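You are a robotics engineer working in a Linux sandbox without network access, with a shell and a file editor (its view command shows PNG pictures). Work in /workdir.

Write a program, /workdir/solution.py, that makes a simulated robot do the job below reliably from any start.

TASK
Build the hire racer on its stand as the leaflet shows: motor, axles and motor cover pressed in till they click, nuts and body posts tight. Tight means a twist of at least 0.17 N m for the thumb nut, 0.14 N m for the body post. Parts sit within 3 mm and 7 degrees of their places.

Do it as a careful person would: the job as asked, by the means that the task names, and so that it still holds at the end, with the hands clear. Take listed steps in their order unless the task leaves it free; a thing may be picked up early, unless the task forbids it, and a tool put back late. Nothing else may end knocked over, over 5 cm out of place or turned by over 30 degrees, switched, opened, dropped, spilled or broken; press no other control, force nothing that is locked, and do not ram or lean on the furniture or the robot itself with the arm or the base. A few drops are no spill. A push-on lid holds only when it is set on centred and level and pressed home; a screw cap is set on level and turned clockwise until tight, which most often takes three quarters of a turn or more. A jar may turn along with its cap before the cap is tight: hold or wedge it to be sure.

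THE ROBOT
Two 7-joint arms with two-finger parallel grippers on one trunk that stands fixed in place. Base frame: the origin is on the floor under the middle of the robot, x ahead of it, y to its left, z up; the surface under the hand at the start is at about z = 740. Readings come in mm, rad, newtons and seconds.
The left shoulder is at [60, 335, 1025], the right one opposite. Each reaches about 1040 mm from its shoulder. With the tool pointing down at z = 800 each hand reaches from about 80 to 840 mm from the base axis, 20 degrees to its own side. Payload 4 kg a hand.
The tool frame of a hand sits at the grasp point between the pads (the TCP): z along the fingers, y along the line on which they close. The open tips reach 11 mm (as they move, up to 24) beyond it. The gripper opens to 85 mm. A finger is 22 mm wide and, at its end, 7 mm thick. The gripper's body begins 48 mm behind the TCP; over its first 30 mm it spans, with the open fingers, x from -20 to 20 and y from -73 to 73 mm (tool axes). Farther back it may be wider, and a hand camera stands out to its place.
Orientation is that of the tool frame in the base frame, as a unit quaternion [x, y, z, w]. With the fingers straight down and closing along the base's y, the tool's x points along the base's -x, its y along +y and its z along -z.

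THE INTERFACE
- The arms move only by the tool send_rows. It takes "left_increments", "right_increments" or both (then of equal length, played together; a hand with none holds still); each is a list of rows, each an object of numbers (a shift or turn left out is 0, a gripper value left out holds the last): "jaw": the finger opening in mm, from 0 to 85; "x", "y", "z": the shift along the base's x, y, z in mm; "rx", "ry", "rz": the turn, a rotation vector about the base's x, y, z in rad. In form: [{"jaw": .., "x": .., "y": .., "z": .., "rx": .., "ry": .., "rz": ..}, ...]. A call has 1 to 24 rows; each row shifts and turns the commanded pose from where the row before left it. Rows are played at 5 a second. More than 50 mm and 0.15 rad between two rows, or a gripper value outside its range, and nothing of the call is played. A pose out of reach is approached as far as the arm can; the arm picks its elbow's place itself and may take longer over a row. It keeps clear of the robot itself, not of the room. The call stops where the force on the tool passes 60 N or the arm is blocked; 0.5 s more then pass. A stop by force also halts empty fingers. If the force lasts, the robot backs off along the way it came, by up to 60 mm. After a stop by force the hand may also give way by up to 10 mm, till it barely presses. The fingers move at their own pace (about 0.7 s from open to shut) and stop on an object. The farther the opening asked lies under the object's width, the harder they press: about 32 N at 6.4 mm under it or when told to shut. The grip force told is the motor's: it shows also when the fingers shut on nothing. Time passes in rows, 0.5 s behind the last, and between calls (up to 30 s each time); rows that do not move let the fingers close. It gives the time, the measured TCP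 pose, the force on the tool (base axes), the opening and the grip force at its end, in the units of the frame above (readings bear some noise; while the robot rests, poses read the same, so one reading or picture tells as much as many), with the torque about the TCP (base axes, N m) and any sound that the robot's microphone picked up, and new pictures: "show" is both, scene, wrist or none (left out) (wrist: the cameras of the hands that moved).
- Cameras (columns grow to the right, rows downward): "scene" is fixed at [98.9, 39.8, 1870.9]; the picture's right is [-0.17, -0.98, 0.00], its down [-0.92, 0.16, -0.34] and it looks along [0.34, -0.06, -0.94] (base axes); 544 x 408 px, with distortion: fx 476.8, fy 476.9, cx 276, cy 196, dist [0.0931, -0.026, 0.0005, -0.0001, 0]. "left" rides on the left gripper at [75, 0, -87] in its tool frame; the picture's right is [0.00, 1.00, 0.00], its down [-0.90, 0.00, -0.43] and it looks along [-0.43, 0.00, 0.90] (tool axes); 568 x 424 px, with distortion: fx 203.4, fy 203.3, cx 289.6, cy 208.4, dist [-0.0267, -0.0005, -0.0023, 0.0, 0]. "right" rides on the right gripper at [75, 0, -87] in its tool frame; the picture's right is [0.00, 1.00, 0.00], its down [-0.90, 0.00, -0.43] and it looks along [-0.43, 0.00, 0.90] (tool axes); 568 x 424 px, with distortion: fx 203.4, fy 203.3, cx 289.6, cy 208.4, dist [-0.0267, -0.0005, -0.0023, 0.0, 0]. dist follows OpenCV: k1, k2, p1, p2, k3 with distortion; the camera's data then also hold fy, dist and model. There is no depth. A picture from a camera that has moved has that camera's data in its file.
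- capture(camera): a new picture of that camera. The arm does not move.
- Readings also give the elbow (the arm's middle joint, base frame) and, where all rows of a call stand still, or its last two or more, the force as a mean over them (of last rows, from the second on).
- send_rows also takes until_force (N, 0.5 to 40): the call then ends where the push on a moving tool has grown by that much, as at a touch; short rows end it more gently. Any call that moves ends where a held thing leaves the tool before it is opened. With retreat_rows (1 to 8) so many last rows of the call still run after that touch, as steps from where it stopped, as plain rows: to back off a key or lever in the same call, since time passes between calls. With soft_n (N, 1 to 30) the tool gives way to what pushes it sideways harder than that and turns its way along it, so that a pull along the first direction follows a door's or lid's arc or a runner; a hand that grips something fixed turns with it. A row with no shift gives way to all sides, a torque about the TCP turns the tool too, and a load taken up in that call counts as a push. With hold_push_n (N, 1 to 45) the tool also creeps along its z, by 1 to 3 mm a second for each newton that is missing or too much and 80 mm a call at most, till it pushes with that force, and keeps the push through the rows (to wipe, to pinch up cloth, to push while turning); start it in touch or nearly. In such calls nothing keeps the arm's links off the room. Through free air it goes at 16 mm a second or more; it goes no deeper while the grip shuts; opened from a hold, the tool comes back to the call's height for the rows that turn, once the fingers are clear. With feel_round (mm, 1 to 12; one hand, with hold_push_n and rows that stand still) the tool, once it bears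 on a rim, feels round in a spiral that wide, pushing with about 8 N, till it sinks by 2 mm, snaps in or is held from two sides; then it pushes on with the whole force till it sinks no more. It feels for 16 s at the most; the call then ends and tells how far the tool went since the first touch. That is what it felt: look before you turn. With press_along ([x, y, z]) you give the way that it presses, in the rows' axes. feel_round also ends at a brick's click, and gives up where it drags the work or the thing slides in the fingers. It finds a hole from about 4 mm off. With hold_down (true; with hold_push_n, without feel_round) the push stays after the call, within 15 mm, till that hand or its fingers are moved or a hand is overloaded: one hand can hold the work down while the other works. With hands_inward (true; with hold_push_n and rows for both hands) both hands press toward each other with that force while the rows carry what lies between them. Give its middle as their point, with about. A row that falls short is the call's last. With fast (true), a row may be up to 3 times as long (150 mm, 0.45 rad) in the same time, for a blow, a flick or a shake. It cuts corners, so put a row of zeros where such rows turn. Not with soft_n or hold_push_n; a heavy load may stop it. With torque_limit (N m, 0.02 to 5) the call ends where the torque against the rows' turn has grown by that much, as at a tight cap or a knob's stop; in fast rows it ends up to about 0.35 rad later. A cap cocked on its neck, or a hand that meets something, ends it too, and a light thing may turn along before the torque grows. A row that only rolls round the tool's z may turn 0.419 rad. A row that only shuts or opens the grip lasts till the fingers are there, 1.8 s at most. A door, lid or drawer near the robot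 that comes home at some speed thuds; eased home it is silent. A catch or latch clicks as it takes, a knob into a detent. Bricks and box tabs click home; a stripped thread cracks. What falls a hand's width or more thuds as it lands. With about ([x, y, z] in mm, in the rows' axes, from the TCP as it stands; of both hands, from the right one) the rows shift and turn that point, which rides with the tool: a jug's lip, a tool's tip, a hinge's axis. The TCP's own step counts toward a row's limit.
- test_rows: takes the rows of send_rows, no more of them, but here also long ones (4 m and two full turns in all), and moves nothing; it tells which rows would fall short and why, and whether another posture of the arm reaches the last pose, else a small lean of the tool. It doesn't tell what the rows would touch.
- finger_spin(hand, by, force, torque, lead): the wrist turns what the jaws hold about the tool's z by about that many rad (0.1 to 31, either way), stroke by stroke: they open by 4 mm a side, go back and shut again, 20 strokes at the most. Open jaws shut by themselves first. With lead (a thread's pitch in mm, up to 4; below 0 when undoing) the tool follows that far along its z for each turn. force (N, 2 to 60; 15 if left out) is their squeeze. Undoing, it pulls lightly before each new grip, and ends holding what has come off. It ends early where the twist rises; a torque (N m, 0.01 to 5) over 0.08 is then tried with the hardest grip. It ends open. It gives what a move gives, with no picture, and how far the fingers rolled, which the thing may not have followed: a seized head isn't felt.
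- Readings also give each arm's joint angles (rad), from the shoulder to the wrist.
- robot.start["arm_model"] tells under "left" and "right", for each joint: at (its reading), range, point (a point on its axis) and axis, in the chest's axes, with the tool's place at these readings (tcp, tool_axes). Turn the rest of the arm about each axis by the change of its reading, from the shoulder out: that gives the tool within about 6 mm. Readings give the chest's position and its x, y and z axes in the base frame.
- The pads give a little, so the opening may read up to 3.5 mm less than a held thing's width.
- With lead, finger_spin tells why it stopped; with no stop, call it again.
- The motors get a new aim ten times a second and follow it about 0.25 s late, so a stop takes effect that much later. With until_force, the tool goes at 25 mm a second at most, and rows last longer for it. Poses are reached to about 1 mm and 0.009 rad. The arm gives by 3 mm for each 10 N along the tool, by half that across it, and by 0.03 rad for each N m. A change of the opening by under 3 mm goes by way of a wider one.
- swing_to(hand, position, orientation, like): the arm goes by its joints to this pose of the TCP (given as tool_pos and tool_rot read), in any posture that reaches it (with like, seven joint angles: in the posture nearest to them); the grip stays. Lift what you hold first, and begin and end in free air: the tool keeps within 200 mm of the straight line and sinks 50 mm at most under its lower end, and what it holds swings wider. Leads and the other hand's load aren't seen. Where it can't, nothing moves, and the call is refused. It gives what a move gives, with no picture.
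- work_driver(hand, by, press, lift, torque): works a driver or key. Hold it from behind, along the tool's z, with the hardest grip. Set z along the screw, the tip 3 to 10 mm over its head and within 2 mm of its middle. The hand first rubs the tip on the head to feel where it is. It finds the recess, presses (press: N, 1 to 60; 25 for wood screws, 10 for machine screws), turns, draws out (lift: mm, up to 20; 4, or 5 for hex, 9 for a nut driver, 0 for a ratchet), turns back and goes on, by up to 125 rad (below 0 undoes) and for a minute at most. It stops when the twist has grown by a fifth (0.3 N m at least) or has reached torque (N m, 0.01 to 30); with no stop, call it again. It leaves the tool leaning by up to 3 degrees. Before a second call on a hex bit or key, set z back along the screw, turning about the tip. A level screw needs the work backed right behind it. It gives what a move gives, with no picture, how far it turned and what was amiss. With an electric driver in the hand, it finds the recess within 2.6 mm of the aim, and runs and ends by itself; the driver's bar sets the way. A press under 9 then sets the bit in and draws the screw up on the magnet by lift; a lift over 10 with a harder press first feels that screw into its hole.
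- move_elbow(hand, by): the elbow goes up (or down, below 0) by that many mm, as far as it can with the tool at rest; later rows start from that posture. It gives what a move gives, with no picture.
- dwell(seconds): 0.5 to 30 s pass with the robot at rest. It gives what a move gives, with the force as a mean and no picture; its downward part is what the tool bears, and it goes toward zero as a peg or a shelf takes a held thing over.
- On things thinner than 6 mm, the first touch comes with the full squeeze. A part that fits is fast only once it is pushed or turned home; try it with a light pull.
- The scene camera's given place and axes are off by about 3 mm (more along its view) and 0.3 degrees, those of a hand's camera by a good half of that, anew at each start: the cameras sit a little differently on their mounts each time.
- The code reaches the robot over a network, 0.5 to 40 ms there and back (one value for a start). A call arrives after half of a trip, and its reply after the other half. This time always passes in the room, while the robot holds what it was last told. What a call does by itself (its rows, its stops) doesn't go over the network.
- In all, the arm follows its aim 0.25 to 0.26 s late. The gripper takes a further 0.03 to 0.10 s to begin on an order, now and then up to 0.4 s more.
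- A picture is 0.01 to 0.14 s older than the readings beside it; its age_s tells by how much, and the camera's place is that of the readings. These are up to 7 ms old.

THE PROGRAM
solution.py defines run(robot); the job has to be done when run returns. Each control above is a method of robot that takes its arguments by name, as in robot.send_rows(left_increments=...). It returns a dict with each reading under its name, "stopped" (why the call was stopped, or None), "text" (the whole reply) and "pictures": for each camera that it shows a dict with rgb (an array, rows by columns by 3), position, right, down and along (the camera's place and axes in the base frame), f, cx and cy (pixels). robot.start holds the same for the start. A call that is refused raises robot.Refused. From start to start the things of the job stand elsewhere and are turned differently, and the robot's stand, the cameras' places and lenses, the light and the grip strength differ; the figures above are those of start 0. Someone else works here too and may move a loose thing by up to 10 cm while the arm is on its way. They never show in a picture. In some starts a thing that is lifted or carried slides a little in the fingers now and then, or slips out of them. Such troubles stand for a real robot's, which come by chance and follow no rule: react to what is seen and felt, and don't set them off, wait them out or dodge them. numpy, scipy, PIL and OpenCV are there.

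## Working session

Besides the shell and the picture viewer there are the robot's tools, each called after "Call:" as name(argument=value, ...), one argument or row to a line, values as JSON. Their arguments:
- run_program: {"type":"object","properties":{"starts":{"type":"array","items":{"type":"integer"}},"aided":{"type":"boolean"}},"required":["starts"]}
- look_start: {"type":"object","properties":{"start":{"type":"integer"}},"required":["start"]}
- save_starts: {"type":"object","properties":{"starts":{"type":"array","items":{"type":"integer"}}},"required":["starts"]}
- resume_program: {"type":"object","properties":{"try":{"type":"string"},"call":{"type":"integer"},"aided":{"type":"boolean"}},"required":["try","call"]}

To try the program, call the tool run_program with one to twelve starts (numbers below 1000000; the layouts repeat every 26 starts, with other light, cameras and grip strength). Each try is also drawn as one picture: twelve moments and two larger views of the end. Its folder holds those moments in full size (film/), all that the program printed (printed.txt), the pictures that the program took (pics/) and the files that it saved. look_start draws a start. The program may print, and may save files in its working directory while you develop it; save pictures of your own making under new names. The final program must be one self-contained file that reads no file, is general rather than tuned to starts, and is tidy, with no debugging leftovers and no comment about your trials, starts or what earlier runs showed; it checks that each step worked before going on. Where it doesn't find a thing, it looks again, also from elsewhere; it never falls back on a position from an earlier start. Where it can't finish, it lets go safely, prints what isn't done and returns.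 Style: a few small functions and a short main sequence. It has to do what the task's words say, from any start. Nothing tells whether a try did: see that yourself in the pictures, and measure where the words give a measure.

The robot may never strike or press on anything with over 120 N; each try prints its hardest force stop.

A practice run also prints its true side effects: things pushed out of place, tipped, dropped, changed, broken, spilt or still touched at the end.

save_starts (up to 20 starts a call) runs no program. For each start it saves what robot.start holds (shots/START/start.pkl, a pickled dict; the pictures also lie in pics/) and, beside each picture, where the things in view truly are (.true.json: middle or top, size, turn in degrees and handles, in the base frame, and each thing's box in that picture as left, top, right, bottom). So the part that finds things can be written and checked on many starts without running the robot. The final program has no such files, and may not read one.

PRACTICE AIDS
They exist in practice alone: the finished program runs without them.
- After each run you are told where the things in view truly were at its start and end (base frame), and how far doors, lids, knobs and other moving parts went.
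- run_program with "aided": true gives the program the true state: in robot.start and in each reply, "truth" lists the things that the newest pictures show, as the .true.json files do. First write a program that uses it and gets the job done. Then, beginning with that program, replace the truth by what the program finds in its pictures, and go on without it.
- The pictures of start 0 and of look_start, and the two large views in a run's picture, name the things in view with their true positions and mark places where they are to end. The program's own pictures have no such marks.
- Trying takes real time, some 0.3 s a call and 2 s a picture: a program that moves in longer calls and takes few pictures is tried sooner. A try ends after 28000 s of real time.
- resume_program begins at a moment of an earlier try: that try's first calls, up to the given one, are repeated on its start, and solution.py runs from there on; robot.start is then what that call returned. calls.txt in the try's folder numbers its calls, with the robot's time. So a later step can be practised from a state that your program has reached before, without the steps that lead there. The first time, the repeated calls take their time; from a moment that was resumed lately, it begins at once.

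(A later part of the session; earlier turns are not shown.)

```bash
cd /workdir && cat src/10_geometry.py src/20_vision.py
```

```text
import copy
import functools
import itertools
from collections import namedtuple

import cv2
import numpy as np
from scipy.ndimage import maximum_filter1d
from scipy.optimize import least_squares
from scipy.spatial.transform import Rotation

TABLE = 740.0
EX, EY, UP = np.eye(3)
ROUND, HALF, WHOLE = np.pi / 12, np.pi, 2 * np.pi


# ---------------------------------------------------------------- poses (4 x 4, mm)

def unit(v):
    v = np.asarray(v, float)
    return v / np.linalg.norm(v, axis=-1, keepdims=True)


def pose(position=(0, 0, 0), turn=(0, 0, 0)):
    """A pose from a position and a rotation vector or matrix."""
    out = np.eye(4)
    turn = np.asarray(turn, float)
    out[:3, :3] = turn if turn.ndim == 2 else Rotation.from_rotvec(turn).as_matrix()
    out[:3, 3] = position
    return out


def level(x, y, z, yaw=0.0):
    return pose((x, y, z), UP * yaw)


def shifted(at, by):
    return pose(by) @ at


def spun(at, angle):
    """The pose turned about the upright through its origin."""
    return pose(at[:3, 3], level(0, 0, 0, angle)[:3, :3] @ at[:3, :3])


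def apply(at, points):
    return np.asarray(points, float) @ at[:3, :3].T + at[:3, 3]


def inverse(at):
    return pose(-at[:3, :3].T @ at[:3, 3], at[:3, :3].T)


def gap(a, b):
    """The shift and the turn, in base axes, that lead from pose a to pose b."""
    return b[:3, 3] - a[:3, 3], Rotation.from_matrix(b[:3, :3] @ a[:3, :3].T).as_rotvec()


def apart(a, b):
    """How far two poses are apart in mm, with 0.01 rad taken for 1 mm."""
    shift, turn = gap(a, b)
    return max(np.linalg.norm(shift), 100 * np.linalg.norm(turn))


def towards(a, b, share):
    shift, turn = gap(a, b)
    return pose(a[:3, 3] + shift * share, pose(turn=turn * share)[:3, :3] @ a[:3, :3])


def yaw_of(at):
    return np.arctan2(at[1, 0] - at[0, 1], at[0, 0] + at[1, 1])


def wrap(angle, period=2 * np.pi):
    return (angle + period / 2) % period - period / 2


# ---------------------------------------------------------------- shapes

class Solid:
    """A convex body between two rings of corners; colour is relative to the table's."""

    def __init__(self, low, high, colour):
        self.low, self.high, self.colour = low, high, np.array(colour, float)
        n = len(low)
        i = np.arange(n)
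        j = (i + 1) % n
        axis = np.cross(low[1] - low[0], low[2] - low[1])
        normals = unit(np.vstack([np.cross(low[j] - low, high - low), axis, axis]))
        on_face = np.vstack([low, low[0], high[0]])
        corners = np.vstack([low, high])
        self.middle = corners.mean(0)
        self.radius = np.linalg.norm(corners - self.middle, axis=1).max()
        self.corners = corners
        self.normals = normals * np.sign(((on_face - self.middle) * normals).sum(1))[:, None]
        self.offsets = (self.normals * on_face).sum(1)
        self.ends = np.stack([np.vstack([low, low, high]), np.vstack([high, low[j], high[j]])], 1)
        self.faces = self.normals[np.c_[np.r_[i, i, i], np.r_[(i - 1) % n, [n] * n, [n + 1] * n]]]

    def moved(self, at):
        return Solid(apply(at, self.low), apply(at, self.high), self.colour)


def prism(outline, z0, z1, colour):
    outline = np.array(outline, float)
    return Solid(*(np.c_[outline, np.full(len(outline), z)] for z in (z0, z1)), colour)


def block(x, y, dx, dy, z0, z1, colour):
    return prism((x, y) + np.array([(-dx, -dy), (dx, -dy), (dx, dy), (-dx, dy)]) / 2, z0, z1, colour)


def rod(x, y, diameter, z0, z1, colour):
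    angles = np.linspace(0, 2 * np.pi, 24 if diameter > 15 else 12, endpoint=False)
    radius = diameter / 2 * (1 + angles[1] ** 2 / 12)
    return prism((x, y) + radius * np.c_[np.cos(angles), np.sin(angles)], z0, z1, colour)


def roller(diameter, y0, y1, colour):
    """A cylinder round the y axis."""
    return rod(0, 0, diameter, y0, y1, colour).moved(pose(turn=-EX * np.pi / 2))


class Shape:
    """A rigid set of solids, with points spread along their edges; marks are where a picture shows those points."""

    def __init__(self, solids, spacing=1.5):
        self.solids = solids
        ends = np.vstack([s.ends for s in solids])
        counts = np.maximum(1, np.round(np.linalg.norm(ends[:, 1] - ends[:, 0], axis=1) / spacing)).astype(int)
        edge = np.repeat(np.arange(len(ends)), counts)
        start, end = ends[edge, 0], ends[edge, 1]
        self.points = self.marks = start + (end - start) * np.concatenate([(np.arange(n) + 0.5) / n for n in counts])[:, None]
        self.tangents = unit(end - start)
        self.faces = np.vstack([s.faces for s in solids])[edge]
        self.corners = np.vstack([s.corners for s in solids])
        self.low, self.high = self.corners.min(0), self.corners.max(0)
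        self.middle, self.radius = (self.low + self.high) / 2, np.linalg.norm(self.high - self.low) / 2
        self.normals, self.offsets = np.vstack([s.normals for s in solids]), np.concatenate([s.offsets for s in solids])
        self.firsts = np.cumsum([0] + [len(s.offsets) for s in solids[:-1]])
        self.probes = np.vstack([self.corners, self.points[::max(1, int(4 / spacing))]])

    def distance(self, points, most):
        """About how near the nearest of the points comes (below zero: inside), up to most."""
        points = points[((points > self.low - max(most, 0)) & (points < self.high + max(most, 0))).all(1)]
        if not len(points):
            return most
        return min(most, np.maximum.reduceat(points @ self.normals.T - self.offsets, self.firsts, axis=1).min())


def clearance(bodies, scene, most=15.0):
    """The least gap between two lists of (shape, pose), up to most."""
    for (a, at_a), (b, at_b) in itertools.product(bodies, scene):
        between = inverse(at_b) @ at_a
        corners = apply(between, a.corners)
        if (corners.min(0) < b.high + max(most, 0)).all() and (corners.max(0) > b.low - max(most, 0)).all():
            most = a.distance(apply(inverse(between), b.probes), b.distance(apply(between, a.probes), most))
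    return most


def lowest(bodies):
    return min(apply(at, shape.corners)[:, 2].min() for shape, at in bodies)


def moved(at, bodies):
    return [(shape, at @ place) for shape, place in bodies]


def cast(scene, origin, rays):
    """Follow unit rays into a list of (shape, pose): distance, shaded colour and index of what each meets."""
    distance = np.full(len(rays), np.inf)
    colour = np.ones((len(rays), 3))
    met = np.full(len(rays), -1)
    for index, (shape, at) in enumerate(scene):
        start, local = apply(inverse(at), origin), rays @ at[:3, :3]
        to = shape.middle - start
        for solid in shape.solids if (to @ to - (local @ to) ** 2 < shape.radius ** 2).any() else ():
            to = solid.middle - start
            near = np.flatnonzero(to @ to - (local @ to) ** 2 < solid.radius ** 2)
            if not len(near):
                continue
            slope = local[near] @ solid.normals.T
            t = (solid.offsets - solid.normals @ start) / np.where(slope == 0, 1e-12, slope)
            entries = np.where(slope < 0, t, -np.inf)
            entry, leave = entries.max(1), np.where(slope >= 0, t, np.inf).min(1)
            hit = (entry < leave) & (entry > 0) & (entry < distance[near])
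            upward = solid.normals[entries[hit].argmax(1)] @ at[2, :3]
            near = near[hit]
            distance[near], met[near] = entry[hit], index
            colour[near] = solid.colour * (0.75 + 0.25 * upward)[:, None]
    return distance, colour, met


# ---------------------------------------------------------------- pictures

MOUNT = pose((75, 0, -87), np.array([(0, 1, 0), (-0.9026, 0, -0.4305), (-0.4305, 0, 0.9026)]).T)


def tone(colour):
    """Brightness and two colour differences, on a log scale."""
    return np.float32(np.log(np.asarray(colour) + 0.1) @ np.array([(1 / 3,) * 3, (0.707, 0, -0.707), (-0.408, 0.816, -0.408)]).T)


def likeness(tones, colour):
    """From 0 to 1, with more allowance for shade than for glare."""
    wanted = tone(colour)
    off = tones - wanted
    spread = 0.04 + 0.3 * float(np.hypot(*wanted[1:]))
    return np.exp(-0.5 * (np.maximum(off[..., 0] / 0.3, off[..., 0] / -0.45) ** 2 + (off[..., 1:] ** 2).sum(-1) / spread ** 2))


class View:
    """A picture with its camera's pose; cover lists the (shape, pose) of the fingers in it."""

    def __init__(self, picture, tool, mount, cover):
        rgb = np.asarray(picture["rgb"], np.float32)
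        white = np.median(rgb[rgb.sum(2) >= np.percentile(rgb.sum(2), 80)], 0)
        self.rgb, self.tones = rgb * (white.mean() / white), tone(rgb / white)
        self.tool, self.at, self.cover = tool, tool @ mount, cover
        self.lens = np.array([(picture["f"], 0, picture["cx"]), (0, picture["fy"], picture["cy"]), (0, 0, 1)])
        self.dist = np.array(picture["dist"], float)

    def covered(self, scene):
        """Which pixels show these (shape, pose)."""
        height, width = self.rgb.shape[:2]
        pixels = np.stack(np.meshgrid(np.arange(0.5, width, 2), np.arange(0.5, height, 2)), -1)
        met = cast(scene, self.at[:3, 3], self.rays(pixels))[2].reshape(pixels.shape[:2])
        return cv2.dilate(cv2.resize(np.uint8(met >= 0), (width, height)), np.ones((3, 3))) > 0

    def project(self, points, at=None):
        local = apply(inverse(self.at if at is None else at), points)
        x, y = np.clip(local[:, :2] / np.maximum(local[:, 2:], 1e-3), -2.2, 2.2).T
        k1, k2, p1, p2 = self.dist[:4]
        r2 = x * x + y * y
        radial = 1 + k1 * r2 + k2 * r2 * r2
        bent = np.c_[x * radial + 2 * p1 * x * y + p2 * (r2 + 2 * x * x),
                     y * radial + 2 * p2 * x * y + p1 * (r2 + 2 * y * y)]
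        return bent * np.diag(self.lens)[:2] + self.lens[:2, 2]

    def rays(self, pixels):
        flat = cv2.undistortPoints(np.asarray(pixels, float).reshape(-1, 1, 2), self.lens, self.dist)[:, 0]
        return unit(np.c_[flat, np.ones(len(flat))]) @ self.at[:3, :3].T

    def holds(self, pixels, margin=2):
        height, width = self.rgb.shape[:2]
        return ((pixels > margin) & (pixels < (width - 1 - margin, height - 1 - margin))).all(-1)

    def sample(self, pixels):
        pixels = pixels.astype(np.float32)
        return cv2.remap(self.rgb, pixels[..., 0], pixels[..., 1], cv2.INTER_CUBIC, borderMode=cv2.BORDER_REPLICATE)


# ---------------------------------------------------------------- fitting shapes to edges

def telling_step(a, b):
    """The direction in colour that tells b from a. Where their hues differ, shade on the greyer one is left out."""
    grey = unit(np.where((a.std(1) / a.mean(1) < b.std(1) / b.mean(1))[:, None], a, b))
    shade = ((b - a) * grey).sum(1, keepdims=True) * grey
    hue = np.linalg.norm(b - a - shade, axis=1, keepdims=True)
    return unit(b - a - shade * np.clip((hue - 0.08) / 0.1, 0, 0.85))


def visible_edges(view, shape, at, others):
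    """The shape's edge points that show: indices, pixels, normals, and the colour step across each."""
    eye = view.at[:3, 3]
    facing = ((apply(inverse(at), eye) - shape.points)[:, None] * shape.faces).sum(2) > 0
    sharp = (shape.faces[:, 0] * shape.faces[:, 1]).sum(1) < 0.7
    index = np.flatnonzero(((facing[:, 0] != facing[:, 1]) | (facing.all(1) & sharp)) & np.isfinite(shape.marks[:, 0]))
    index = index[view.holds(view.project(apply(at, shape.points[index])), 4)]
    if not len(index):
        return index, np.zeros((0, 2)), np.zeros((0, 2)), np.zeros((0, 3))
    points = apply(at, shape.points[index])
    pixels = view.project(points)
    along = view.project(points + 0.2 * shape.tangents[index] @ at[:3, :3].T) - pixels
    normals = unit(along[:, ::-1] * (1, -1) + 1e-9)
    rays = view.rays(np.concatenate([pixels + side * normals for side in (-1.8, -0.3, 0.3, 1.8)]))
    distance, colour, met = cast([(shape, at), *others, *view.cover], eye, rays)
    distance, colour, met = distance.reshape(4, -1), colour.reshape(4, -1, 3), met.reshape(4, -1)
    range_ = np.linalg.norm(points - eye, axis=1)
    size = np.linalg.norm(colour[2] - colour[1], axis=1)
    plain = np.maximum(np.linalg.norm(colour[0] - colour[1], axis=1), np.linalg.norm(colour[3] - colour[2], axis=1))
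    keep = ((distance[1:3].min(0) > range_ - 2.5) & (met[1:3] == 0).any(0) & (size > 0.08) & (plain < 0.5 * size)
            & (np.linalg.norm(along, axis=1) * range_ > 12) & (met <= len(others)).all(0))
    return index[keep], view.project(apply(at, shape.marks[index[keep]])), normals[keep], telling_step(*colour[1:3, keep])


def match_edges(view, shape, at, others, reach):
    """Seek each visible edge point across its edge: indices, pixels found, normals and strengths (0 to 1)."""
    index, pixels, normals, step = visible_edges(view, shape, at, others)
    if not len(index):
        return index, pixels, normals, np.zeros(0)
    offsets = np.arange(-reach - 1.5, reach + 1.51, 0.5)
    line = pixels[:, None] + offsets[:, None] * normals[:, None]
    along = normals[:, None, ::-1] * (1, -1)
    profile = sum(view.sample(line + side * along) for side in (-1, 0, 1)) / 3
    light = np.maximum(profile, 0) ** 2.2
    contrast, slope = (((p[:, 4:] - p[:, :-4]) * step[:, None]).sum(2) for p in (profile, light))
    contrast, offsets = contrast / (profile.max((1, 2))[:, None] + 25), offsets[2:-2]
    peak = (slope[:, 1:-1] >= slope[:, :-2]) & (slope[:, 1:-1] > slope[:, 2:])
    best = (contrast[:, 1:-1] * peak * np.exp(-0.5 * (offsets[1:-1] / reach) ** 2)).argmax(1) + 1
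    row = np.arange(len(index))
    before, top, after = (slope[row, best + k] for k in (-1, 0, 1))
    found = offsets[best] + 0.25 * np.clip((after - before) / np.maximum(2 * top - before - after, 1e-6), -2, 2)
    strength = np.clip((contrast[row, best] - 0.03) / 0.12, 0, 1) * peak[row, best - 1]
    return index, pixels + found[:, None] * normals, normals, strength


def solve(residuals, so_far, scale):
    """The robust least-squares step for a nearly linear problem whose unknowns have unit priors."""
    step, prior = np.zeros(len(so_far)), np.eye(len(so_far))
    start = residuals(step)
    slopes = np.array([(residuals(axis * 1e-3) - start) / 1e-3 for axis in prior]).T
    for width in scale * np.array([3, 2, 1.4, 1, 1, 1]):
        weighted = slopes / (1 + ((start + slopes @ step) / width) ** 2)[:, None]
        step = -np.linalg.solve(weighted.T @ slopes + prior, weighted.T @ start + so_far)
    return step


def fit(views, shape, at, slack, others=(), reaches=(5, 3, 2, 1.5), pivot=np.eye(4), mount_slack=(0,) * 6):
    """Move a shape till its edges lie on the pictures'; return its pose and the share of edges borne out.

    slack is how far it may go along and round the axes of pivot, mount_slack the same for the views' camera.
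    """
    slack = np.r_[slack, mount_slack]
    free = np.flatnonzero(slack)
    so_far, share = np.zeros(len(free)), 0.0

    def changes(step):
        twist = np.zeros(12)
        twist[free] = step * slack[free]
        return pivot @ pose(twist[:3], twist[3:6]) @ inverse(pivot), pose(twist[6:9], twist[9:])

    for reach in reaches:
        matches = [match_edges(view, shape, at, others, reach) for view in views]
        strength = np.concatenate([np.zeros(0)] + [match[3] for match in matches])
        if (strength > 0.3).sum() < 8:
            return at, 0.0

        def residuals(step):
            move, adjust = changes(step)
            return np.concatenate([
                ((view.project(apply(at @ move, shape.marks[index]), view.at @ adjust) - pixels) * normals).sum(1)
                for view, (index, pixels, normals, _) in zip(views, matches)]) * strength

        step = solve(residuals, so_far, reach / 5)
        share = np.mean((strength > 0.3) & (np.abs(residuals(step)) < 0.9 * strength))
        move, adjust = changes(step)
        at, so_far = at @ move, so_far + step
        for view in views:
            view.at = view.at @ adjust
    return at, share


def as_seen(view, shape, at, others):
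    """A copy of the shape with its marks where this picture shows its edges."""
    index, pixels, _, strength = match_edges(view, shape, at, others, 2.5)
    index, pixels, eye = index[strength > 0.3], pixels[strength > 0.3], view.at[:3, 3]
    seen = copy.copy(shape)
    seen.marks = np.full_like(shape.points, np.nan)
    if len(index):
        range_ = np.linalg.norm(apply(at, shape.points[index]) - eye, axis=1, keepdims=True)
        seen.marks[index] = apply(inverse(at), eye + view.rays(pixels) * range_)
    return seen
```

```bash
cd /workdir && cat src/25_kit.py src/30_search.py
```

```text
# ---------------------------------------------------------------- the kit (car axes: x forward, y left, z up)

CARBON, WOOD, BLUE = (0.33, 0.33, 0.36), (0.95, 0.78, 0.55), (0.18, 0.42, 0.90)
GREY, STEEL, WHITE = (0.62, 0.62, 0.64), (0.68, 0.69, 0.71), (1.10, 1.10, 1.10)
DARK, TYRE, BLACK = (0.26, 0.27, 0.29), (0.22, 0.23, 0.25), (0.12, 0.12, 0.12)
SLATE, PALE, BRASS = (0.38, 0.39, 0.42), (0.80, 0.80, 0.80), (0.75, 0.58, 0.22)
RED, ORANGE, YELLOW = (0.95, 0.28, 0.22), (1.05, 0.51, 0.22), (0.95, 0.79, 0.30)
GREEN, TEAL, PURPLE = (0.42, 0.74, 0.30), (0.28, 0.62, 0.64), (0.48, 0.34, 0.66)
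DECK, PLANK = 33.0, 8.0
SIDES = (1, -1)


def mirrored(half):
    return half + [(x, -y) for x, y in half[::-1]]


def rounded(dx, dy):
    return mirrored([(-dx / 2, dy / 2 - 2), (2 - dx / 2, dy / 2), (dx / 2 - 2, dy / 2), (dx / 2, dy / 2 - 2)])


def hole(x, y, diameter, z, colour):
    return rod(x, y, diameter, z, z + 0.02, colour)


def casing(dx, dy, height, colour):
    """A box that narrows to its foot."""
    foot, body = block(0, 0, dx - 3, dy - 3, 0, height, colour), block(0, 0, dx, dy, 5, height - 0.7, colour)
    return [Solid(foot.low, body.low, colour), body]


def chassis_solids():
    plates = ([(-165, 31), (-90, 31)], [(-90, 31), (-74, 66), (-26, 66), (-16, 56)], [(-16, 56), (81, 56), (92, 35)],
              [(92, 35), (126, 35)], [(126, 35), (134, 49), (165, 41)])
    solids = [prism(mirrored(half), DECK - 3, DECK, CARBON) for half in plates]
    solids += [block(-110, 0, 20, 44, DECK, DECK + 0.6, GREY),
               rod(60, -43, 13, DECK, 50.5, GREY), hole(60, -43, 5.7, 50.5, BLACK)]
    for s in SIDES:
        walls = [(-163, -154.5, 71.5), (-154.5, -139.5, 46.3)]
        walls += [(-139.5, -92, 71.5)] if s > 0 else [(-139.5, -113.7, 71.5), (-113.7, -106.3, 47.7), (-106.3, -92, 71.5)]
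        solids += [block((a + b) / 2, s * 29.1, b - a, 3.9, DECK, top, BLUE) for a, b, top in walls]
        solids += [block(-110 + t * 20.4, s * 19, 2.5, 10, DECK, 53.6, GREY) for t in SIDES]
        solids += [rod(-127, s * 29.2, 4, 71.5, 77.7, STEEL), rod(148, s * 30, 6, DECK, 62.5, STEEL),
                   rod(-50, s * 59.5, 8.4, DECK, 56, BLUE), rod(-50, s * 59.5, 5, 56, 74, STEEL),
                   rod(108, s * 24, 10.6, DECK, 45, BLUE), rod(108, s * 24, 5, 45, 59.8, STEEL)]
    for x, y, dx, dy, arm in ((-50, 0, 48, 97, 7), (16, 29, 37, 33, 7), (16, -31, 35, 25, 6.5),
                              (62, 43, 22, 17, 4.5), (72, 0, 21, 41, 6.5)):
        for s, t in itertools.product(SIDES, SIDES):
            solids += [block(x + s * (dx + 3) / 2, y + t * (dy - arm) / 2, 3, arm, DECK, 40.3, GREY),
                       block(x + s * (dx - arm) / 2, y + t * (dy + 3) / 2, arm, 3, DECK, 40.3, GREY)]
    return solids


def wheels(diameter, inner, outer):
    return [solid for s in SIDES for solid in (roller(diameter, s * inner, s * outer, TYRE),
                                               roller(40, s * (inner - 0.02), s * (outer + 0.02), (0.45, 0.45, 0.44)))]


CHASSIS = Shape(chassis_solids(), 2.0)
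STAND = Shape([block(0, 0, 356, 86, 0, PLANK, WOOD)] + [block(32, s * 60.5, 88, 8, 0, DECK + 0.5, WOOD) for s in SIDES]
              + [block(s * 169.5, 0, 8, 48, PLANK, DECK - 0.5, WOOD) for s in SIDES], 2.0)
LEAN = np.radians(28)
LEAFLET = Shape([Solid(*(np.array([(0, y, 0), (305 * np.sin(LEAN), y, 305 * np.cos(LEAN)), (170, y, 0)])
                         for y in (-212, 212)), WHITE)], 4.0)

# period: the turn after which a part is the same; pinches: (yaw of the closing line, width, point between the pads);
# catch: for a part that clicks, the height over its seat below which it lies in the mouth of its catch
Part = namedtuple("Part", "name shape period pinches catch")
ALONG, ACROSS = np.pi / 2, 0.0


def part(name, period, solids, pinches=(), catch=None):
    return Part(name, Shape(solids), period, pinches, catch)


JIG = part("chassis on its stand", WHOLE, STAND.solids + CHASSIS.solids)
SOCKET = pose((-78, 0, PLANK))
RACK = part("rack", WHOLE, [block(0, 0, 178, 48, 0, PLANK, WOOD), rod(0, 0, 13, 0, 18, (0.7, 0.56, 0.38)).moved(SOCKET)])
BATTERY = part("battery", HALF, casing(47, 96, 25, (0.50, 0.52, 0.57)), [(ALONG, 47, (0, y, 15)) for y in (0, 15, -15)])
MOTOR = part("motor", WHOLE,
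             [roller(35.5, s * 16.3, s * 26, (0.18, 0.19, 0.24)) for s in SIDES]
             + [roller(35.4, -16.3, 16.3, STEEL), roller(4, -37.5, -26, GREY), roller(19, -44.5, -37.5, BRASS)],
             [(ALONG, 35.5, (0, y, -3)) for y in (0, -12, 10)], catch=24)
REAR_AXLE = part("rear axle", WHOLE,
                 wheels(55, 55.2, 98.5) + [roller(12, -13.8, 13.8, BLUE), roller(5.6, -55, 55, TYRE), roller(52.6, -44, -38, PALE)]
                 + [roller(12.5, s * 26.4, s * 31.8, STEEL) for s in SIDES] + [roller(16.5, s * 31.8, s * 34.6, BLUE) for s in SIDES],
                 [(ALONG, 12, (0, 0, -2))], catch=18.5)
COVER = part("motor cover", HALF,
             [prism(rounded(62, 71), 0, 3, BLUE), block(0, 0, 26, 14, 3, 16, BLUE)] + [hole(0, s * 29.3, 4.6, 3, GREY) for s in SIDES],
             [(ACROSS, 16, (0, 0, 9.5)), (ALONG, 26, (0, 0, 9.5))], catch=4.5)
RECEIVER = part("receiver", HALF, casing(34, 24, 16, TEAL), [(ALONG, 34, (0, 0, 13.5)), (ACROSS, 24, (0, 0, 10))])
CONTROLLER = part("speed controller", HALF, casing(36, 32, 20, (0.92, 0.36, 0.35)), [(ALONG, 36, (0, 0, 14)), (ACROSS, 32, (0, 0, 14))])
TRANSPONDER = part("transponder", HALF, casing(21, 16, 15, YELLOW), [(ACROSS, 16, (0, 0, 13.5)), (ALONG, 21, (0, 0, 9))])
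SERVO = part("servo", WHOLE, casing(20, 40, 26, PURPLE) + [rod(0, -9, 18.6, 28, 32, WHITE)],
             [(ALONG, 20, (0, 0, 17)), (ACROSS, 40, (0, 0, 17))])
BRACE = part("battery brace", HALF,
             [prism(rounded(18, 136), 0, 4, SLATE), block(0, 0, 12, 46, 4, 14, SLATE)] + [hole(0, s * 59.6, 6, 4, GREY) for s in SIDES],
             [(ALONG, 12, (0, y, 10)) for y in (0, 10, -10, 20, -20)] + [(ACROSS, 46, (0, 0, 10))])
NUT = part("thumb nut", ROUND, [rod(0, 0, 23.6, 3, 14, RED), rod(0, 0, 14, 0, 3, RED), hole(0, 0, 5.2, 14, (0.35, 0.05, 0.05))],
           [(0, 24, (0, 0, 9.5))])
FRONT_AXLE = part("front axle", HALF,
                  wheels(51, 70, 96.3) + [block(0, 0, 16, 132, -5.8, 5.8, (0.70, 0.72, 0.79))]
                  + [hole(0, s * 24, 5.6, 5.8, DARK) for s in SIDES],
                  [(ALONG, 16, (0, y, 0)) for y in (0, 15, -15)], catch=10)
BUMPER = part("bumper", WHOLE,
              [prism(mirrored([(-18, 64), (6, 64), (17.3, 50), (23.5, 24)]), 0, 20, ORANGE)]
              + [hole(0, s * 30, 7, 20, (0.45, 0.14, 0.02)) for s in SIDES],
              [(ALONG, 41.5, (2.75, y, 15.5)) for y in (0, 15, -15)])
POST = part("body post", ROUND, [rod(0, 0, 19.4, 0, 18, DARK), rod(0, 0, 7, 18, 62, DARK), rod(0, 0, 18.8, 48, 50, DARK)],
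            [(0, 19.4, (0, 0, z)) for z in (9.5, 14)])
AERIAL = part("aerial", ROUND, [rod(0, 0, 4.6, 0, 98, GREEN), rod(0, 0, 6, 98, 110, BLACK)], [(0, 4.6, (0, 0, 60))])
AERIAL_SLIDE = 28.0  # how far it can slide in the fingers till its cap stops it

# the biggest things first, as they are sought in this order
KIT = (REAR_AXLE, FRONT_AXLE, BATTERY, BUMPER, COVER, MOTOR, BRACE, CONTROLLER, SERVO, RECEIVER, TRANSPONDER,
       NUT, NUT, POST, POST, AERIAL)


def pad(width):
    """The place between the pads, 5 mm behind their tips, in the tool frame; the tips advance as the fingers close."""
    return pose((0, 0, np.sqrt(57.5 ** 2 - (width / 2 - 5.5) ** 2) - 38))


@functools.lru_cache(maxsize=None)
def gripper(width):
    """The hand with its camera and wrist, in the tool frame."""
    tip, y = pad(width)[2, 3] + 5, width / 2
    solids = [block(0, 0, 74, 84, -135, -62, BLACK), block(0, 0, 40, 60, -62, -48, BLACK),
              block(72, 0, 72, 56, -130, -74, BLACK), rod(0, 0, 96, -360, -135, BLACK)]
    for s in SIDES:
        finger = block(0, s * (y + 3.5), 22, 7, tip - 38, tip, BLACK)
        back = block(0, s * (y + 8), 15, 2, tip - 20, tip - 8, BLACK)
        heel = block(0, s * (y + 15), 27, 28, tip - 56, tip - 42, BLACK)
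        knuckle = block(0, s * (32 + y / 5), 40, 62, -95, -78, BLACK)
        solids += [finger, Solid(heel.high, back.high, BLACK), heel, Solid(knuckle.high, heel.low, BLACK)]
    return Shape(solids, 4.0)


# ---------------------------------------------------------------- finding things

CELL = 3.0
BARE = (0.9, 0.9, 0.9)


def flattened(part, at):
    """The nearest pose in which the part lies flat on the table, or the aerial stands in its rack."""
    axis = at[:3, np.abs(at[2, :3]).argmax()]
    turn = np.cross(axis * np.sign(axis[2]), UP)
    at = pose(at[:3, 3], pose(turn=turn / np.sinc(np.arccos(min(1, abs(axis[2]))) / np.pi))[:3, :3] @ at[:3, :3])
    ground = TABLE + (PLANK if part is AERIAL and at[2, 2] > 0.9 else 0)
    return shifted(at, UP * (ground - lowest([(part.shape, at)])))


def ways_to_lie(part):
    """The right way up, on its sides, and upside down, as far as these differ."""
    turns = [0 * EY, EY / 2, EX / 2, -EX / 2, -EY / 2, EY]
    if part in (MOTOR, REAR_AXLE):
        turns = [0 * EY, EX / 2, -EX / 2]
    elif part.period == ROUND:
        turns = [EY / 2] if part is AERIAL else [0 * EY, EY / 2, EY]
    return [flattened(part, pose(turn=turn * np.pi)) for turn in turns]


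def refine(views, part, at, others):
    """Fit a part where it lies flat or, if that puts it against something, propped up on that."""
    def fitted(start, rise, tilt):
        turn = 0.0 if part.period == ROUND and abs(start[2, 2]) > 0.7 else 0.1
        return fit(views, part.shape, start, (5, 5, rise, tilt, tilt, turn), others, pivot=pose(part.shape.middle, start[:3, :3].T))

    flat, share = fitted(flattened(part, at), 0, 0.03 * (part is AERIAL))
    if part not in KIT or part is AERIAL or clearance([(part.shape, flat)], others, 2) >= 2:
        return flat, share
    starts = [at] + [shifted(flat, UP * height) for height in (PLANK / 2, PLANK, DECK)]
    propped, better = max((fitted(start, 4, 0.2) for start in starts), key=lambda found: found[1])
    rise, tilt = gap(flattened(part, propped), propped)
    return (propped, better) if better > share + 0.05 and (rise[2] > 3 or np.linalg.norm(tilt) > 0.15) else (flat, share)


def stencils(shape, rest):
    """The shape from above: for each colour and height, a plus where that colour is and a minus round it."""
    half = int((np.linalg.norm(apply(rest, shape.corners)[:, :2], axis=1).max() + 12) / CELL)
    colours = np.zeros((2 * half + 1, 2 * half + 1, 3))
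    slices = {}
    for solid in sorted((s.moved(rest) for s in shape.solids), key=lambda s: s.corners[:, 2].max()):
        mask = np.zeros((8 * half + 4, 8 * half + 4), np.uint8)
        outline = cv2.convexHull(np.int32(np.round((solid.corners[:, 1::-1] / CELL + half) * 4 + 1.5)))
        mask = cv2.resize(cv2.fillConvexPoly(mask, outline, 255), colours.shape[:2], interpolation=cv2.INTER_AREA) > 140
        colours[mask] = solid.colour
        bottom, top = solid.corners[:, 2].min(), solid.corners[:, 2].max()
        for z in np.arange(top - min(6, (top - bottom) / 4), bottom, -25):
            key = tuple(solid.colour), 4 * round(z / 4)
            slices[key] = slices.get(key, False) | mask
    found = {}
    for (colour, z), mask in slices.items():
        same = (colours == colour).all(2)
        inside = np.uint8(mask & same)
        away = cv2.distanceTransform(1 - inside, cv2.DIST_L2, 3)
        ring = (away > 1.5) & (away < 3.5) & ~same
        if inside.sum() > 0.02 * colours.any(2).sum() and ring.any():
            weight = np.sqrt(inside.sum()) * (1 - likeness(tone(BARE), colour))
            rim = inside * (cv2.distanceTransform(inside, cv2.DIST_L2, 3) < 3.5)
            found[colour, z] = weight, np.float32(rim / rim.sum() - ring / ring.sum())
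    total = sum(weight for weight, _ in found.values())
    return {key: stencil * weight / total for key, (weight, stencil) in found.items()}


class Chart:
    """Pictures laid over a patch of the table. What is known already is blanked out of them."""

    def __init__(self, views, low, high):
        self.views, self.known = views, []
        self.grid = np.stack(np.meshgrid(*(np.arange(a, b, CELL) for a, b in zip(low, high)), indexing="ij"), -1)
        self.blank = [view.covered(view.cover) for view in views]

    def explain(self, scene):
        self.known += scene
        self.blank = [blank | view.covered(scene) for view, blank in zip(self.views, self.blank)]

    def cells(self, z):
        return np.c_[self.grid.reshape(-1, 2), np.full(self.grid[..., 0].size, z)]

    def sight(self, points):
        """For each picture, the tones at these points and how well it sees them."""
        for view, blank in zip(self.views, self.blank):
            pixels = view.project(points)
            shown = view.holds(pixels)
            columns, rows = np.int32(pixels * shown[:, None] + 0.5).T
            steep = unit(view.at[:3, 3] - points)[:, 2]
            yield view.tones[rows, columns], shown * ~blank[rows, columns] * steep ** 2

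    def layer(self, colour, z, unlike=False):
        """How much each cell looks like (or unlike) the colour at that height."""
        total, weights = 0.0, 0.1
        for tones, weight in self.sight(self.cells(z)):
            total, weights = total + weight * abs(unlike - likeness(tones, colour)), weights + weight
        return np.float32(total / weights).reshape(self.grid.shape[:2])

    def guesses(self, shape, rest, yaws, count):
        """The likeliest poses of the shape, each with its score."""
        layers = [(self.layer(*key), stencil) for key, stencil in stencils(shape, rest).items()]
        middle = (np.array(layers[0][1].shape) - 1) / 2
        peaks = []
        for yaw in yaws:
            turn = cv2.getRotationMatrix2D(tuple(middle), np.degrees(yaw), 1)
            score = sum(cv2.filter2D(layer, -1, cv2.warpAffine(stencil, turn, stencil.shape), borderType=cv2.BORDER_CONSTANT)
                        for layer, stencil in layers)
            top = (score == cv2.dilate(score, np.ones((7, 7)))) & (score > max(0.05, 0.4 * score.max()))
            peaks += [(value, *spot, yaw) for value, spot in zip(score[top], self.grid[top])]
        kept = []
        for value, x, y, yaw in sorted(peaks, reverse=True):
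            if len(kept) < count and all(np.hypot(x - a, y - b) > 15 or abs(wrap(yaw - c)) > 0.6 for _, a, b, c in kept):
                kept.append((value, x, y, yaw))
        return [(value, level(x, y, 0, yaw) @ rest) for value, x, y, yaw in kept]

    def table_round(self, point):
        """The table top as a shape: on each side of the point, the nearest long line along which the shade changes."""
        def edge(offsets, steps):
            outside = offsets > 150
            return offsets[outside & (steps >= min(0.05, steps[outside].max()))].min()

        size = self.grid.shape[:2]
        total, weights = 0.0, 0.02
        for tones, weight in self.sight(self.cells(TABLE)):
            weight = cv2.erode(weight.reshape(size), np.ones((5, 5)))
            total, weights = total + weight * np.array(np.gradient(cv2.blur(tones[:, 0].reshape(size), (3, 3)))), weights + weight
        x, y = self.grid[:, 0, 0] - point[0], self.grid[0, :, 1] - point[1]
        along_x, along_y = np.abs(total / weights)
        along_x, along_y = np.median(along_x[:, abs(y) < 550], 1), np.percentile(along_y[abs(x) < 220], 20, 0)
        near, far, right, left = -edge(-x, along_x), edge(x, along_x), -edge(-y, along_y), edge(y, along_y)
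        return Shape([prism(point[:2] + [(near, right), (far, right), (far, left), (near, left)], TABLE - 1, TABLE, BARE)], 100)

    def blank_outside(self, table):
        self.blank = [blank | ~view.covered([(table, np.eye(4))]) for view, blank in zip(self.views, self.blank)]

    def strangers(self):
        """Whatever else stands on the table, as blocks to keep off."""
        strange = cv2.morphologyEx(np.uint8(self.layer(BARE, TABLE, unlike=True) > 0.85), cv2.MORPH_OPEN, np.ones((9, 9)))
        count, patches = cv2.connectedComponents(strange)
        outlines = (cv2.boxPoints(cv2.minAreaRect(np.float32(self.grid[patches == k]))) for k in range(1, count))
        return [(Shape([prism(outline, TABLE, TABLE + 80, GREY)], 4.0), np.eye(4)) for outline in outlines]

    def candidates(self, part, rests, hints):
        """Lists of (score, pose) to try, one list after the other."""
        yield [(1.0, at) for at in hints]
        for rest in rests:
            yaws = np.arange(0, part.period if abs(rest[2, 2]) > 0.9 else WHOLE, min(ROUND, 6 / part.shape.radius + 0.04))
            yield self.guesses(part.shape, rest, yaws, 8)

    def locate(self, part, rests, hints=()):
        """The part's pose, or None. It takes better proof that a part has fallen over than that it stands."""
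        best, found, found_share = 0.0, None, 0.0
        for candidates in self.candidates(part, rests, hints):
            for score, at in candidates:
                if found_share < 0.5 or score > 0.6 * best / found_share ** 2:
                    at, share = refine(self.best_views(part.shape, at), part, at, self.known)
                    share -= 0.15 * (at[2, 2] < 0.7)
                    if share > 0.3 and share ** 2 * score > best:
                        best, found, found_share = share ** 2 * score, at, share
            if found_share > 0.5:
                break
        return found

    def best_views(self, shape, at, count=4):
        points = apply(at, shape.points[::len(shape.points) // 60])
        worth = [weight.mean() / np.linalg.norm(view.at[:3, 3] - at[:3, 3])
                 for view, (_, weight) in zip(self.views, self.sight(points))]
        return [self.views[index] for index in np.argsort(worth)[::-1][:count] if worth[index] > 0]


def sheet_print(chart, foot, across):
    """The print on a sheet that leans back from this foot: how well the pictures agree on it, and its shade."""
    y, up = np.meshgrid(across, np.arange(15.0, 220, 6))
    total = squares = count = 0
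    for tones, weight in chart.sight(apply(foot, np.c_[up.ravel() * np.sin(LEAN), y.ravel(), up.ravel() * np.cos(LEAN)])):
        seen = np.float32(weight > 0).reshape(y.shape)
        shade = tones[:, 0].reshape(y.shape) * seen
        shade = seen * (shade - cv2.blur(shade, (7, 7)) / (cv2.blur(seen, (7, 7)) + 1e-3))
        shade /= np.sqrt(cv2.blur(shade ** 2, (7, 7)) + 0.01)
        total, squares, count = total + shade, squares + shade ** 2, count + seen
    return ((total ** 2 - squares) / np.maximum(count * (count - 1), 2)).mean(0), (total / np.maximum(count, 1)).mean(0)


def find_leaflet(chart):
    """The leaflet's pose: its plane by agreement of the pictures, its middle by the lines between its panels."""
    def trial(x, yaw):
        across = np.arange(-560.0, 561, 6)
        agreement = np.convolve(np.minimum(sheet_print(chart, level(x, 0, TABLE, yaw), across)[0], 0.35), np.ones(67), "same")
        return agreement.max(), x, yaw, across[agreement.argmax()]

    _, x, yaw, _ = max(trial(x, yaw) for x in range(500, 940, 8) for yaw in np.radians(np.arange(-12, 13, 3)))
    _, x, yaw, y = max(trial(x + dx, yaw + turn) for dx in range(-6, 7, 3) for turn in np.radians(np.arange(-2, 3)))
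    foot, across = level(x, 0, TABLE, yaw) @ pose((0, y, 0)), np.arange(-250.0, 251, 2)
    shade = sheet_print(chart, foot, across)[1]
    y = min(range(-35, 36), key=lambda y: np.interp(y + np.linspace(-202, 202, 6), across, shade).sum())
    return foot @ pose((0, y, 0))
```

```bash
cd /workdir && cat src/40_hand.py src/50_bench.py
```

```text
# ---------------------------------------------------------------- the hands

DOWN = pose(turn=np.diag([-1.0, 1.0, -1.0]))
UPPER_ARM, FOREARM, FOLDED, ARM, WRIST_LENGTH, WRIST_RANGE = 420.0, 314.0, 235.0, 728.0, 309.5, 2.8
STILL = {"z": 0.0}


class Trouble(Exception):
    """A step didn't go as planned."""


class Hand:
    """One arm with its gripper and camera. hold is what it holds; clicks counts the catches newly heard to take, less those that popped.

    Each move lands a little off its aim, by chance; mean is the pose with that averaged out over count short moves.
    """

    def __init__(self, robot, side):
        self.robot, self.side, self.mount = robot, side, MOUNT
        self.sign = 1 if side == "left" else -1
        self.shoulder = np.array([60.0, 335.0 * self.sign, 1025.0])
        self.home = self.upright((370, 480 * self.sign, 1000))
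        self.hold, self.clicks, self.missed = None, 0, []
        self.read(robot.start)
        self.mean, self.count = self.at, 0

    def read(self, reply):
        self.at = pose(reply[self.side + "_tool_pos"], Rotation.from_quat(reply[self.side + "_tool_rot"]).as_matrix())
        self.width = reply[self.side + "_gripper_width"]
        self.roll = reply[self.side + "_joint angles"][6]
        self.load = -reply.get(self.side + "_mean force", reply[self.side + "_contact_force"])[2]
        heard = " ".join(line for line in reply.get("text", "").splitlines() if line.startswith("heard"))
        self.clicks += heard.count("snap") + heard.count("click") - heard.count("pop")
        if self.hold and self.width < self.hold.width - 3:
            self.mean, self.count = self.at, 0
            raise Trouble(f"the {self.hold.thing.part.name} slipped from the fingers")
        return reply

    def send(self, rows, **options):
        """Play rows; tells why they were stopped, if they were."""
        was, stopped = self.at, None
        for first in range(0, len(rows), 24):
            stopped = stopped or self.read(
                self.robot.send_rows(**{self.side + "_increments": rows[first:first + 24]}, **options))["stopped"]
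        if options or apart(was, self.at) > 1.5:
            self.mean, self.count = self.at, 0
        return stopped

    def jaw(self, width):
        self.send([{"jaw": float(width)}])

    def bearing(self, at):
        x, y = at[:2, 3] - self.shoulder[:2]
        return np.arctan2(y, x)

    def wrist(self, at):
        """The last joint's angle at this pose, were the elbow straight up."""
        return wrap(np.pi - self.sign * (yaw_of(at @ DOWN) - self.bearing(at)))

    def twisted(self):
        """Whether the forearm has turned over, as it may when the hand leans."""
        return self.at[2, 2] < -0.95 and abs(wrap(self.wrist(self.at) - self.roll)) > 1.6

    def span(self, at):
        """The way from the shoulder to the wrist."""
        return at[:3, 3] - WRIST_LENGTH * at[:3, 2] - self.shoulder

    def stretch(self, at):
        return np.linalg.norm(self.span(at))

    def reaches(self, at, spare=-3.0):
        """Whether the wrist is within the arm's range, clear of the other arm, and not where the arm has failed before."""
        span = self.span(at)
        return (FOLDED + spare < np.linalg.norm(span) < ARM - spare
                and np.hypot(span[0], span[1] + 2 * self.shoulder[1]) > 210 + 3 * spare
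                and all(np.linalg.norm(span - missed) > 30 + 6 * spare for missed in self.missed))

    def strain(self, at):
        """How awkward a pose is for the arm; infinite where it can't be reached."""
        span, stretch, wrist = self.span(at), self.stretch(at), abs(self.wrist(at))
        if not self.reaches(at, 12) or wrist > WRIST_RANGE + 0.05:
            return np.inf
        slope = np.arccos((FOREARM ** 2 + stretch ** 2 - UPPER_ARM ** 2) / (2 * FOREARM * stretch)) - np.arcsin(span[2] / stretch)
        bend = np.arctan2(-at[2, 2], at[:3, 2] @ unit(span * (1, 1, 0))) - slope
        return max(0, stretch - 650) / 25 + 3 * max(0, wrist - 2.2) + 15 * max(0, 0.3 - bend)

    def within_reach(self, at):
        """The pose, moved level towards the shoulder or away from it as far as it takes."""
        span = self.span(at)
        out = np.hypot(*span[:2])
        least, most = (np.sqrt(max(0, limit ** 2 - span[2] ** 2)) for limit in (FOLDED, ARM))
        return shifted(at, (np.clip(out, least, most) - out) * unit(span * (1, 1, 0)))

    def upright(self, position, wrist=0.0):
        """The pose with the fingers down and the wrist at this angle."""
        return level(*position, self.bearing(pose(position)) + self.sign * (np.pi - wrist)) @ DOWN

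    def path(self, start, target, step=45.0):
        """Poses along the straight line, turning the way round that the wrist allows."""
        shift = target[:3, 3] - start[:3, 3]
        spin = wrap(yaw_of(target @ inverse(start)))
        if abs(spin) > 0.1:
            now = self.roll + wrap(self.wrist(start) - self.roll)
            wanted = self.bearing(target) - self.bearing(start) - self.sign * (self.wrist(target) - now)
            spin = wanted + wrap(spin - wanted)
        lean = gap(start, spun(target, -spin))[1]
        count = int(np.ceil(max(np.linalg.norm(shift) / step, np.hypot(spin, np.linalg.norm(lean)) / 0.135, 0.5)))
        return [spun(pose(start[:3, 3] + shift * share, pose(turn=lean * share)[:3, :3] @ start[:3, :3]), spin * share)
                for share in np.linspace(0, 1, count + 1)]

    def go(self, target, step=45.0, jaw=None, **options):
        poses, count = self.path(self.mean, target, step), self.count
        rows = [dict(zip(("x", "y", "z", "rx", "ry", "rz"), map(float, np.concatenate(gap(a, b))))) for a, b in zip(poses, poses[1:])]
        if jaw is not None:
            rows[0]["jaw"] = float(jaw)
        stopped = self.send(rows, **options)
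        self.count = min(3, count + 1) if apart(poses[0], target) < 55 and apart(self.at, target) < 2.5 and not stopped else 1
        self.mean = towards(target, self.at, 1 / self.count)
        return stopped

    def settle(self, target, within=0.6):
        for _ in range(3):
            if apart(self.mean, target) > within:
                self.go(target)

    def swing(self, target):
        """Go by the joints, to the posture with the elbow up."""
        like = [self.sign * self.bearing(target), 0.4, 0, 1.4, 0, 1.4, self.wrist(target)]
        self.read(self.robot.swing_to(hand=self.side, position=target[:3, 3].tolist(), like=list(map(float, like)),
                                      orientation=Rotation.from_matrix(target[:3, :3]).as_quat().tolist()))
        self.mean, self.count = self.at, 0

    def untwist(self):
        """Go straight up and in, and swing home from there."""
        for x in (self.at[0, 3], min(400, self.at[0, 3])):
            self.go(self.within_reach(pose((x, self.at[1, 3], 1040), self.at[:3, :3])))
        self.swing(self.home)

    def push(self, force, rows=6, **options):
        return self.send([STILL] * rows, hold_push_n=force, press_along=[0, 0, -1], **options)

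    def turn(self, angle, step=0.41, sink=0.0, **options):
        """Roll clockwise as seen from above."""
        count = int(np.ceil(abs(angle) / step + 1e-6))
        return self.send([{"rz": float(-angle / count), "z": float(-sink / count)}] * count, **options)

    def fingers(self, width=None):
        return [(gripper(round(self.width if width is None else width)), np.eye(4))]

    def look(self):
        self.send([STILL] * 2)
        picture = self.robot.capture(camera=self.side)["pictures"][self.side]
        turn = Rotation.from_matrix(np.array([picture[k] for k in ("right", "down", "along")]).T).as_matrix()
        tool = pose(self.at[:3, 3], turn @ MOUNT[:3, :3].T)
        return View(picture, tool, self.mount, moved(tool, self.fingers()))


# ---------------------------------------------------------------- the bench: what is where, and ways between

class Thing:
    """A loose part, its place on the car, and where it was last seen. sure is false once it has to be sought again."""

    def __init__(self, part):
        self.part, self.at, self.sure = part, None, False
        self.place = next(step[2] for step in STEPS if step[1] is part)


class Bench:
    """Both hands and all that is known of the table. built lists (shape, pose in car axes)."""

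    def __init__(self, robot):
        self.hands = [Hand(robot, side) for side in ("left", "right")]
        self.hand = self.hands[0]
        self.things = [Thing(part) for part in KIT]
        self.car = self.table = self.leaflet = None
        self.fixed, self.strangers, self.built = [], [], []

    def racer(self):
        return [(CHASSIS, self.car)] + moved(self.car, self.built)

    def scene(self, but=None):
        loose = [(thing.part.shape, thing.at) for thing in self.things if thing.sure and thing is not but]
        return [(LEAFLET, self.leaflet)] + self.fixed + self.strangers + self.racer() + loose

    def room(self, bodies, but=None, most=15.0):
        """The gap between these (shape, pose) and all else, the table too."""
        return clearance(bodies, self.scene(but), min(most, lowest(bodies) - TABLE + 2))

    def use(self, hand):
        """One hand works at a time; the other waits at its side."""
        if hand is not self.hand:
            self.travel(self.hand, self.hand.home)
            self.hand = hand

    def travel(self, hand, target, jaw=None):
        """Go up, across and down, by the lowest way that keeps clear of everything."""
        self.use(hand)
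        if apart(hand.at, target) < 6 and jaw is None:
            return hand.settle(target)
        if not self.gets_there(hand, target, jaw) or hand.twisted():
            hand.untwist()
            if not self.gets_there(hand, target, jaw):
                hand.missed.append(hand.span(target))
                raise Trouble(f"the {hand.side} hand can't reach that far")

    def gets_there(self, hand, target, jaw):
        load = hand.fingers(max(hand.width, jaw or 0))
        if hand.hold:
            part = hand.hold.thing.part
            load += [(part.shape, hand.hold.at)] + [(part.shape, hand.hold.at @ pose(-AERIAL_SLIDE * UP))] * (part is AERIAL)
        for index, stop in enumerate(self.route(hand, target, load)):
            if index == 1 or apart(hand.at, stop) > 3:
                stopped = hand.go(stop, jaw=jaw if index == 1 else None)
                if stopped:
                    raise Trouble(f"the {hand.side} hand didn't get through: {stopped}")
                if apart(hand.at, stop) > 20:
                    return False
        return True

    def route(self, hand, target, load):
        scene = self.scene() + [body for other in self.hands if other is not hand for body in moved(other.at, other.fingers())]
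        far = np.linalg.norm((target - hand.at)[:2, 3]) > 100
        best, best_gap = None, 3.0
        for height, behind in itertools.product((75, 100, 135, 180, 290) if far else (25, 50, 75, 100, 135, 180), (None, 0, -120)):
            ends = [hand.within_reach(shifted(at, UP * max(0, TABLE + height - lowest(moved(at, load))))) for at in (hand.at, target)]
            inner = [] if behind is None else [shifted(at, EX * (np.clip(at[0, 3], 330, self.leaflet[0, 3] + behind) - at[0, 3])) for at in ends]
            stops = [ends[0], *inner, ends[1]]
            gap_ = 14.0
            for at in (at for a, b in zip(stops, stops[1:]) for at in hand.path(a, b, 20)):
                gap_ = clearance(moved(at, load), scene, gap_ if hand.reaches(at) else min(gap_, 4))
                if gap_ <= best_gap:
                    break
            if gap_ > best_gap:
                best, best_gap = [stops[0]] + [b for a, b in zip(stops, stops[1:]) if apart(a, b) > 0.1] + [target], gap_
            if best_gap >= 14:
                break
        if best is None:
            raise Trouble(f"the {hand.side} hand finds no free way")
        return best

    def view_from(self, hand, at):
        """A picture from this pose, or from as much higher as it takes to keep clear."""
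        while self.room(moved(hand.within_reach(at), hand.fingers())) < 15:
            at = shifted(at, UP * 15)
        self.travel(hand, hand.within_reach(at))
        return hand.look()

    def free_places(self, part, near):
        """Places on the table with room round them, the nearest first."""
        spots = np.mgrid[200:800:25, -500:501:25].reshape(2, -1).T
        inside = (spots @ self.table.normals[:-2, :2].T - self.table.offsets[:-2]).max(1) < -35 - part.shape.radius / 2
        spots = spots[inside & (spots[:, 0] < self.leaflet[0, 3] - 100)]
        for spot in sorted(spots, key=lambda spot: sum(np.linalg.norm(spot - at[:2, 3]) ** 2 for at in near)):
            yield shifted(ways_to_lie(part)[0], (*spot, 0))


def survey(hand, wrist):
    """Picture the hand's half of the table from above."""
    views = []
    for x, y in ((400, 420), (400, 150), (650, 150), (650, 420)):
        hand.go(hand.upright((x, y * hand.sign, 1040), wrist))
        views.append(hand.look())
    hand.go(hand.home)
    return views


def find_fixtures(bench, views):
    """Find the leaflet, the stand with the chassis, the table, and the rack with the aerial in it."""
    chart = Chart(views, (120, -780), (1150, 780))
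    bench.leaflet = find_leaflet(chart)
    chart.explain([(LEAFLET, bench.leaflet)])
    car = chart.locate(JIG, ways_to_lie(JIG)[:1])
    if car is None:
        raise Trouble("the stand wasn't found")
    bench.table = chart.table_round(car[:3, 3])
    chart.blank_outside(bench.table)
    chart.explain([(JIG.shape, car)])
    rack = chart.locate(RACK, ways_to_lie(RACK)[:1])
    if rack is None:
        raise Trouble("the rack wasn't found")
    rack = max((rack, spun(rack, HALF)),
               key=lambda at: refine(chart.best_views(AERIAL.shape, at @ SOCKET), AERIAL, at @ SOCKET, [(RACK.shape, at)])[1])
    bench.car, bench.fixed, bench.strangers = car, [(STAND, car), (RACK.shape, rack)], [(AERIAL.shape, rack @ SOCKET)]


def take_stock(bench, views):
    """Find all loose parts, and whatever else stands on the table."""
    chart = Chart(views, bench.table.low[:2], bench.table.high[:2])
    chart.blank_outside(bench.table)
    chart.known += bench.fixed
    chart.explain([(LEAFLET, bench.leaflet)] + bench.racer())
    for thing in bench.things:
        at = chart.locate(thing.part, ways_to_lie(thing.part), [bench.fixed[1][1] @ SOCKET] * (thing.part is AERIAL))
        thing.sure = at is not None
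        if thing.sure:
            thing.at = at
            chart.explain([(thing.part.shape, at)])
    chart.explain(bench.fixed)
    bench.strangers = chart.strangers()


def calibrate(bench, hand, earlier):
    """Find how the camera sits on the hand, and the chassis with it, from four sides; correct its earlier views."""
    along = np.sign((hand.shoulder - bench.car[:3, 3]) @ bench.car[:3, 0])
    views = [bench.view_from(hand, hand.upright(apply(bench.car, (along * x, 0, 125)), wrist) @ pose((-35, 0, 0)))
             for x, wrist in ((110, 2.3), (20, 0.8), (100, -0.8), (20, -2.3))]
    for reaches in ((5, 3, 2, 1.5), (1.5, 1.5)):
        car, share = fit(views, CHASSIS, bench.car, (5, 5, 0, 0, 0, 0.05), bench.fixed, reaches,
                         mount_slack=(2, 2, 2, 0.005, 0.005, 0.005))
        if share < 0.3:
            raise Trouble("the chassis doesn't show as expected")
        bench.car, hand.mount = car, inverse(views[0].tool) @ views[0].at
    for view in earlier:
        view.at = view.tool @ hand.mount
    return earlier + views


def seek(bench, thing):
    """Look for a part round where it was, and then over the whole table."""
    thing.sure = False
    if thing.at is not None:
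        hand = min(bench.hands, key=lambda hand: hand.stretch(hand.upright(thing.at[:3, 3])) - 100 * (hand is bench.hand))
        bench.travel(hand, hand.at, jaw=85)
        views = [bench.view_from(hand, hand.upright((*thing.at[:2, 3], TABLE + 170), wrist)) for wrist in (-2, 0, 2)]
        rests = ways_to_lie(thing.part)
        for hidden in (bench.racer(), []):
            chart = Chart(views, thing.at[:2, 3] - 260, thing.at[:2, 3] + 260)
            chart.blank_outside(bench.table)
            chart.known += bench.fixed + ([] if hidden else bench.racer())
            chart.explain([(LEAFLET, bench.leaflet)] + hidden + [(t.part.shape, t.at) for t in bench.things if t.sure])
            at = chart.locate(thing.part, rests if hidden else [shifted(rest, UP * z) for z in (DECK + 4, 60) for rest in rests])
            if at is not None:
                thing.at, thing.sure = at, True
                return
    for wrist in (0.0, 2.7):
        if not thing.sure:
            bench.travel(bench.hand, bench.hand.home, jaw=85)
            take_stock(bench, [view for hand in bench.hands for view in survey(hand, wrist)])
    if not thing.sure:
        raise Trouble(f"the {thing.part.name} wasn't found")
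```

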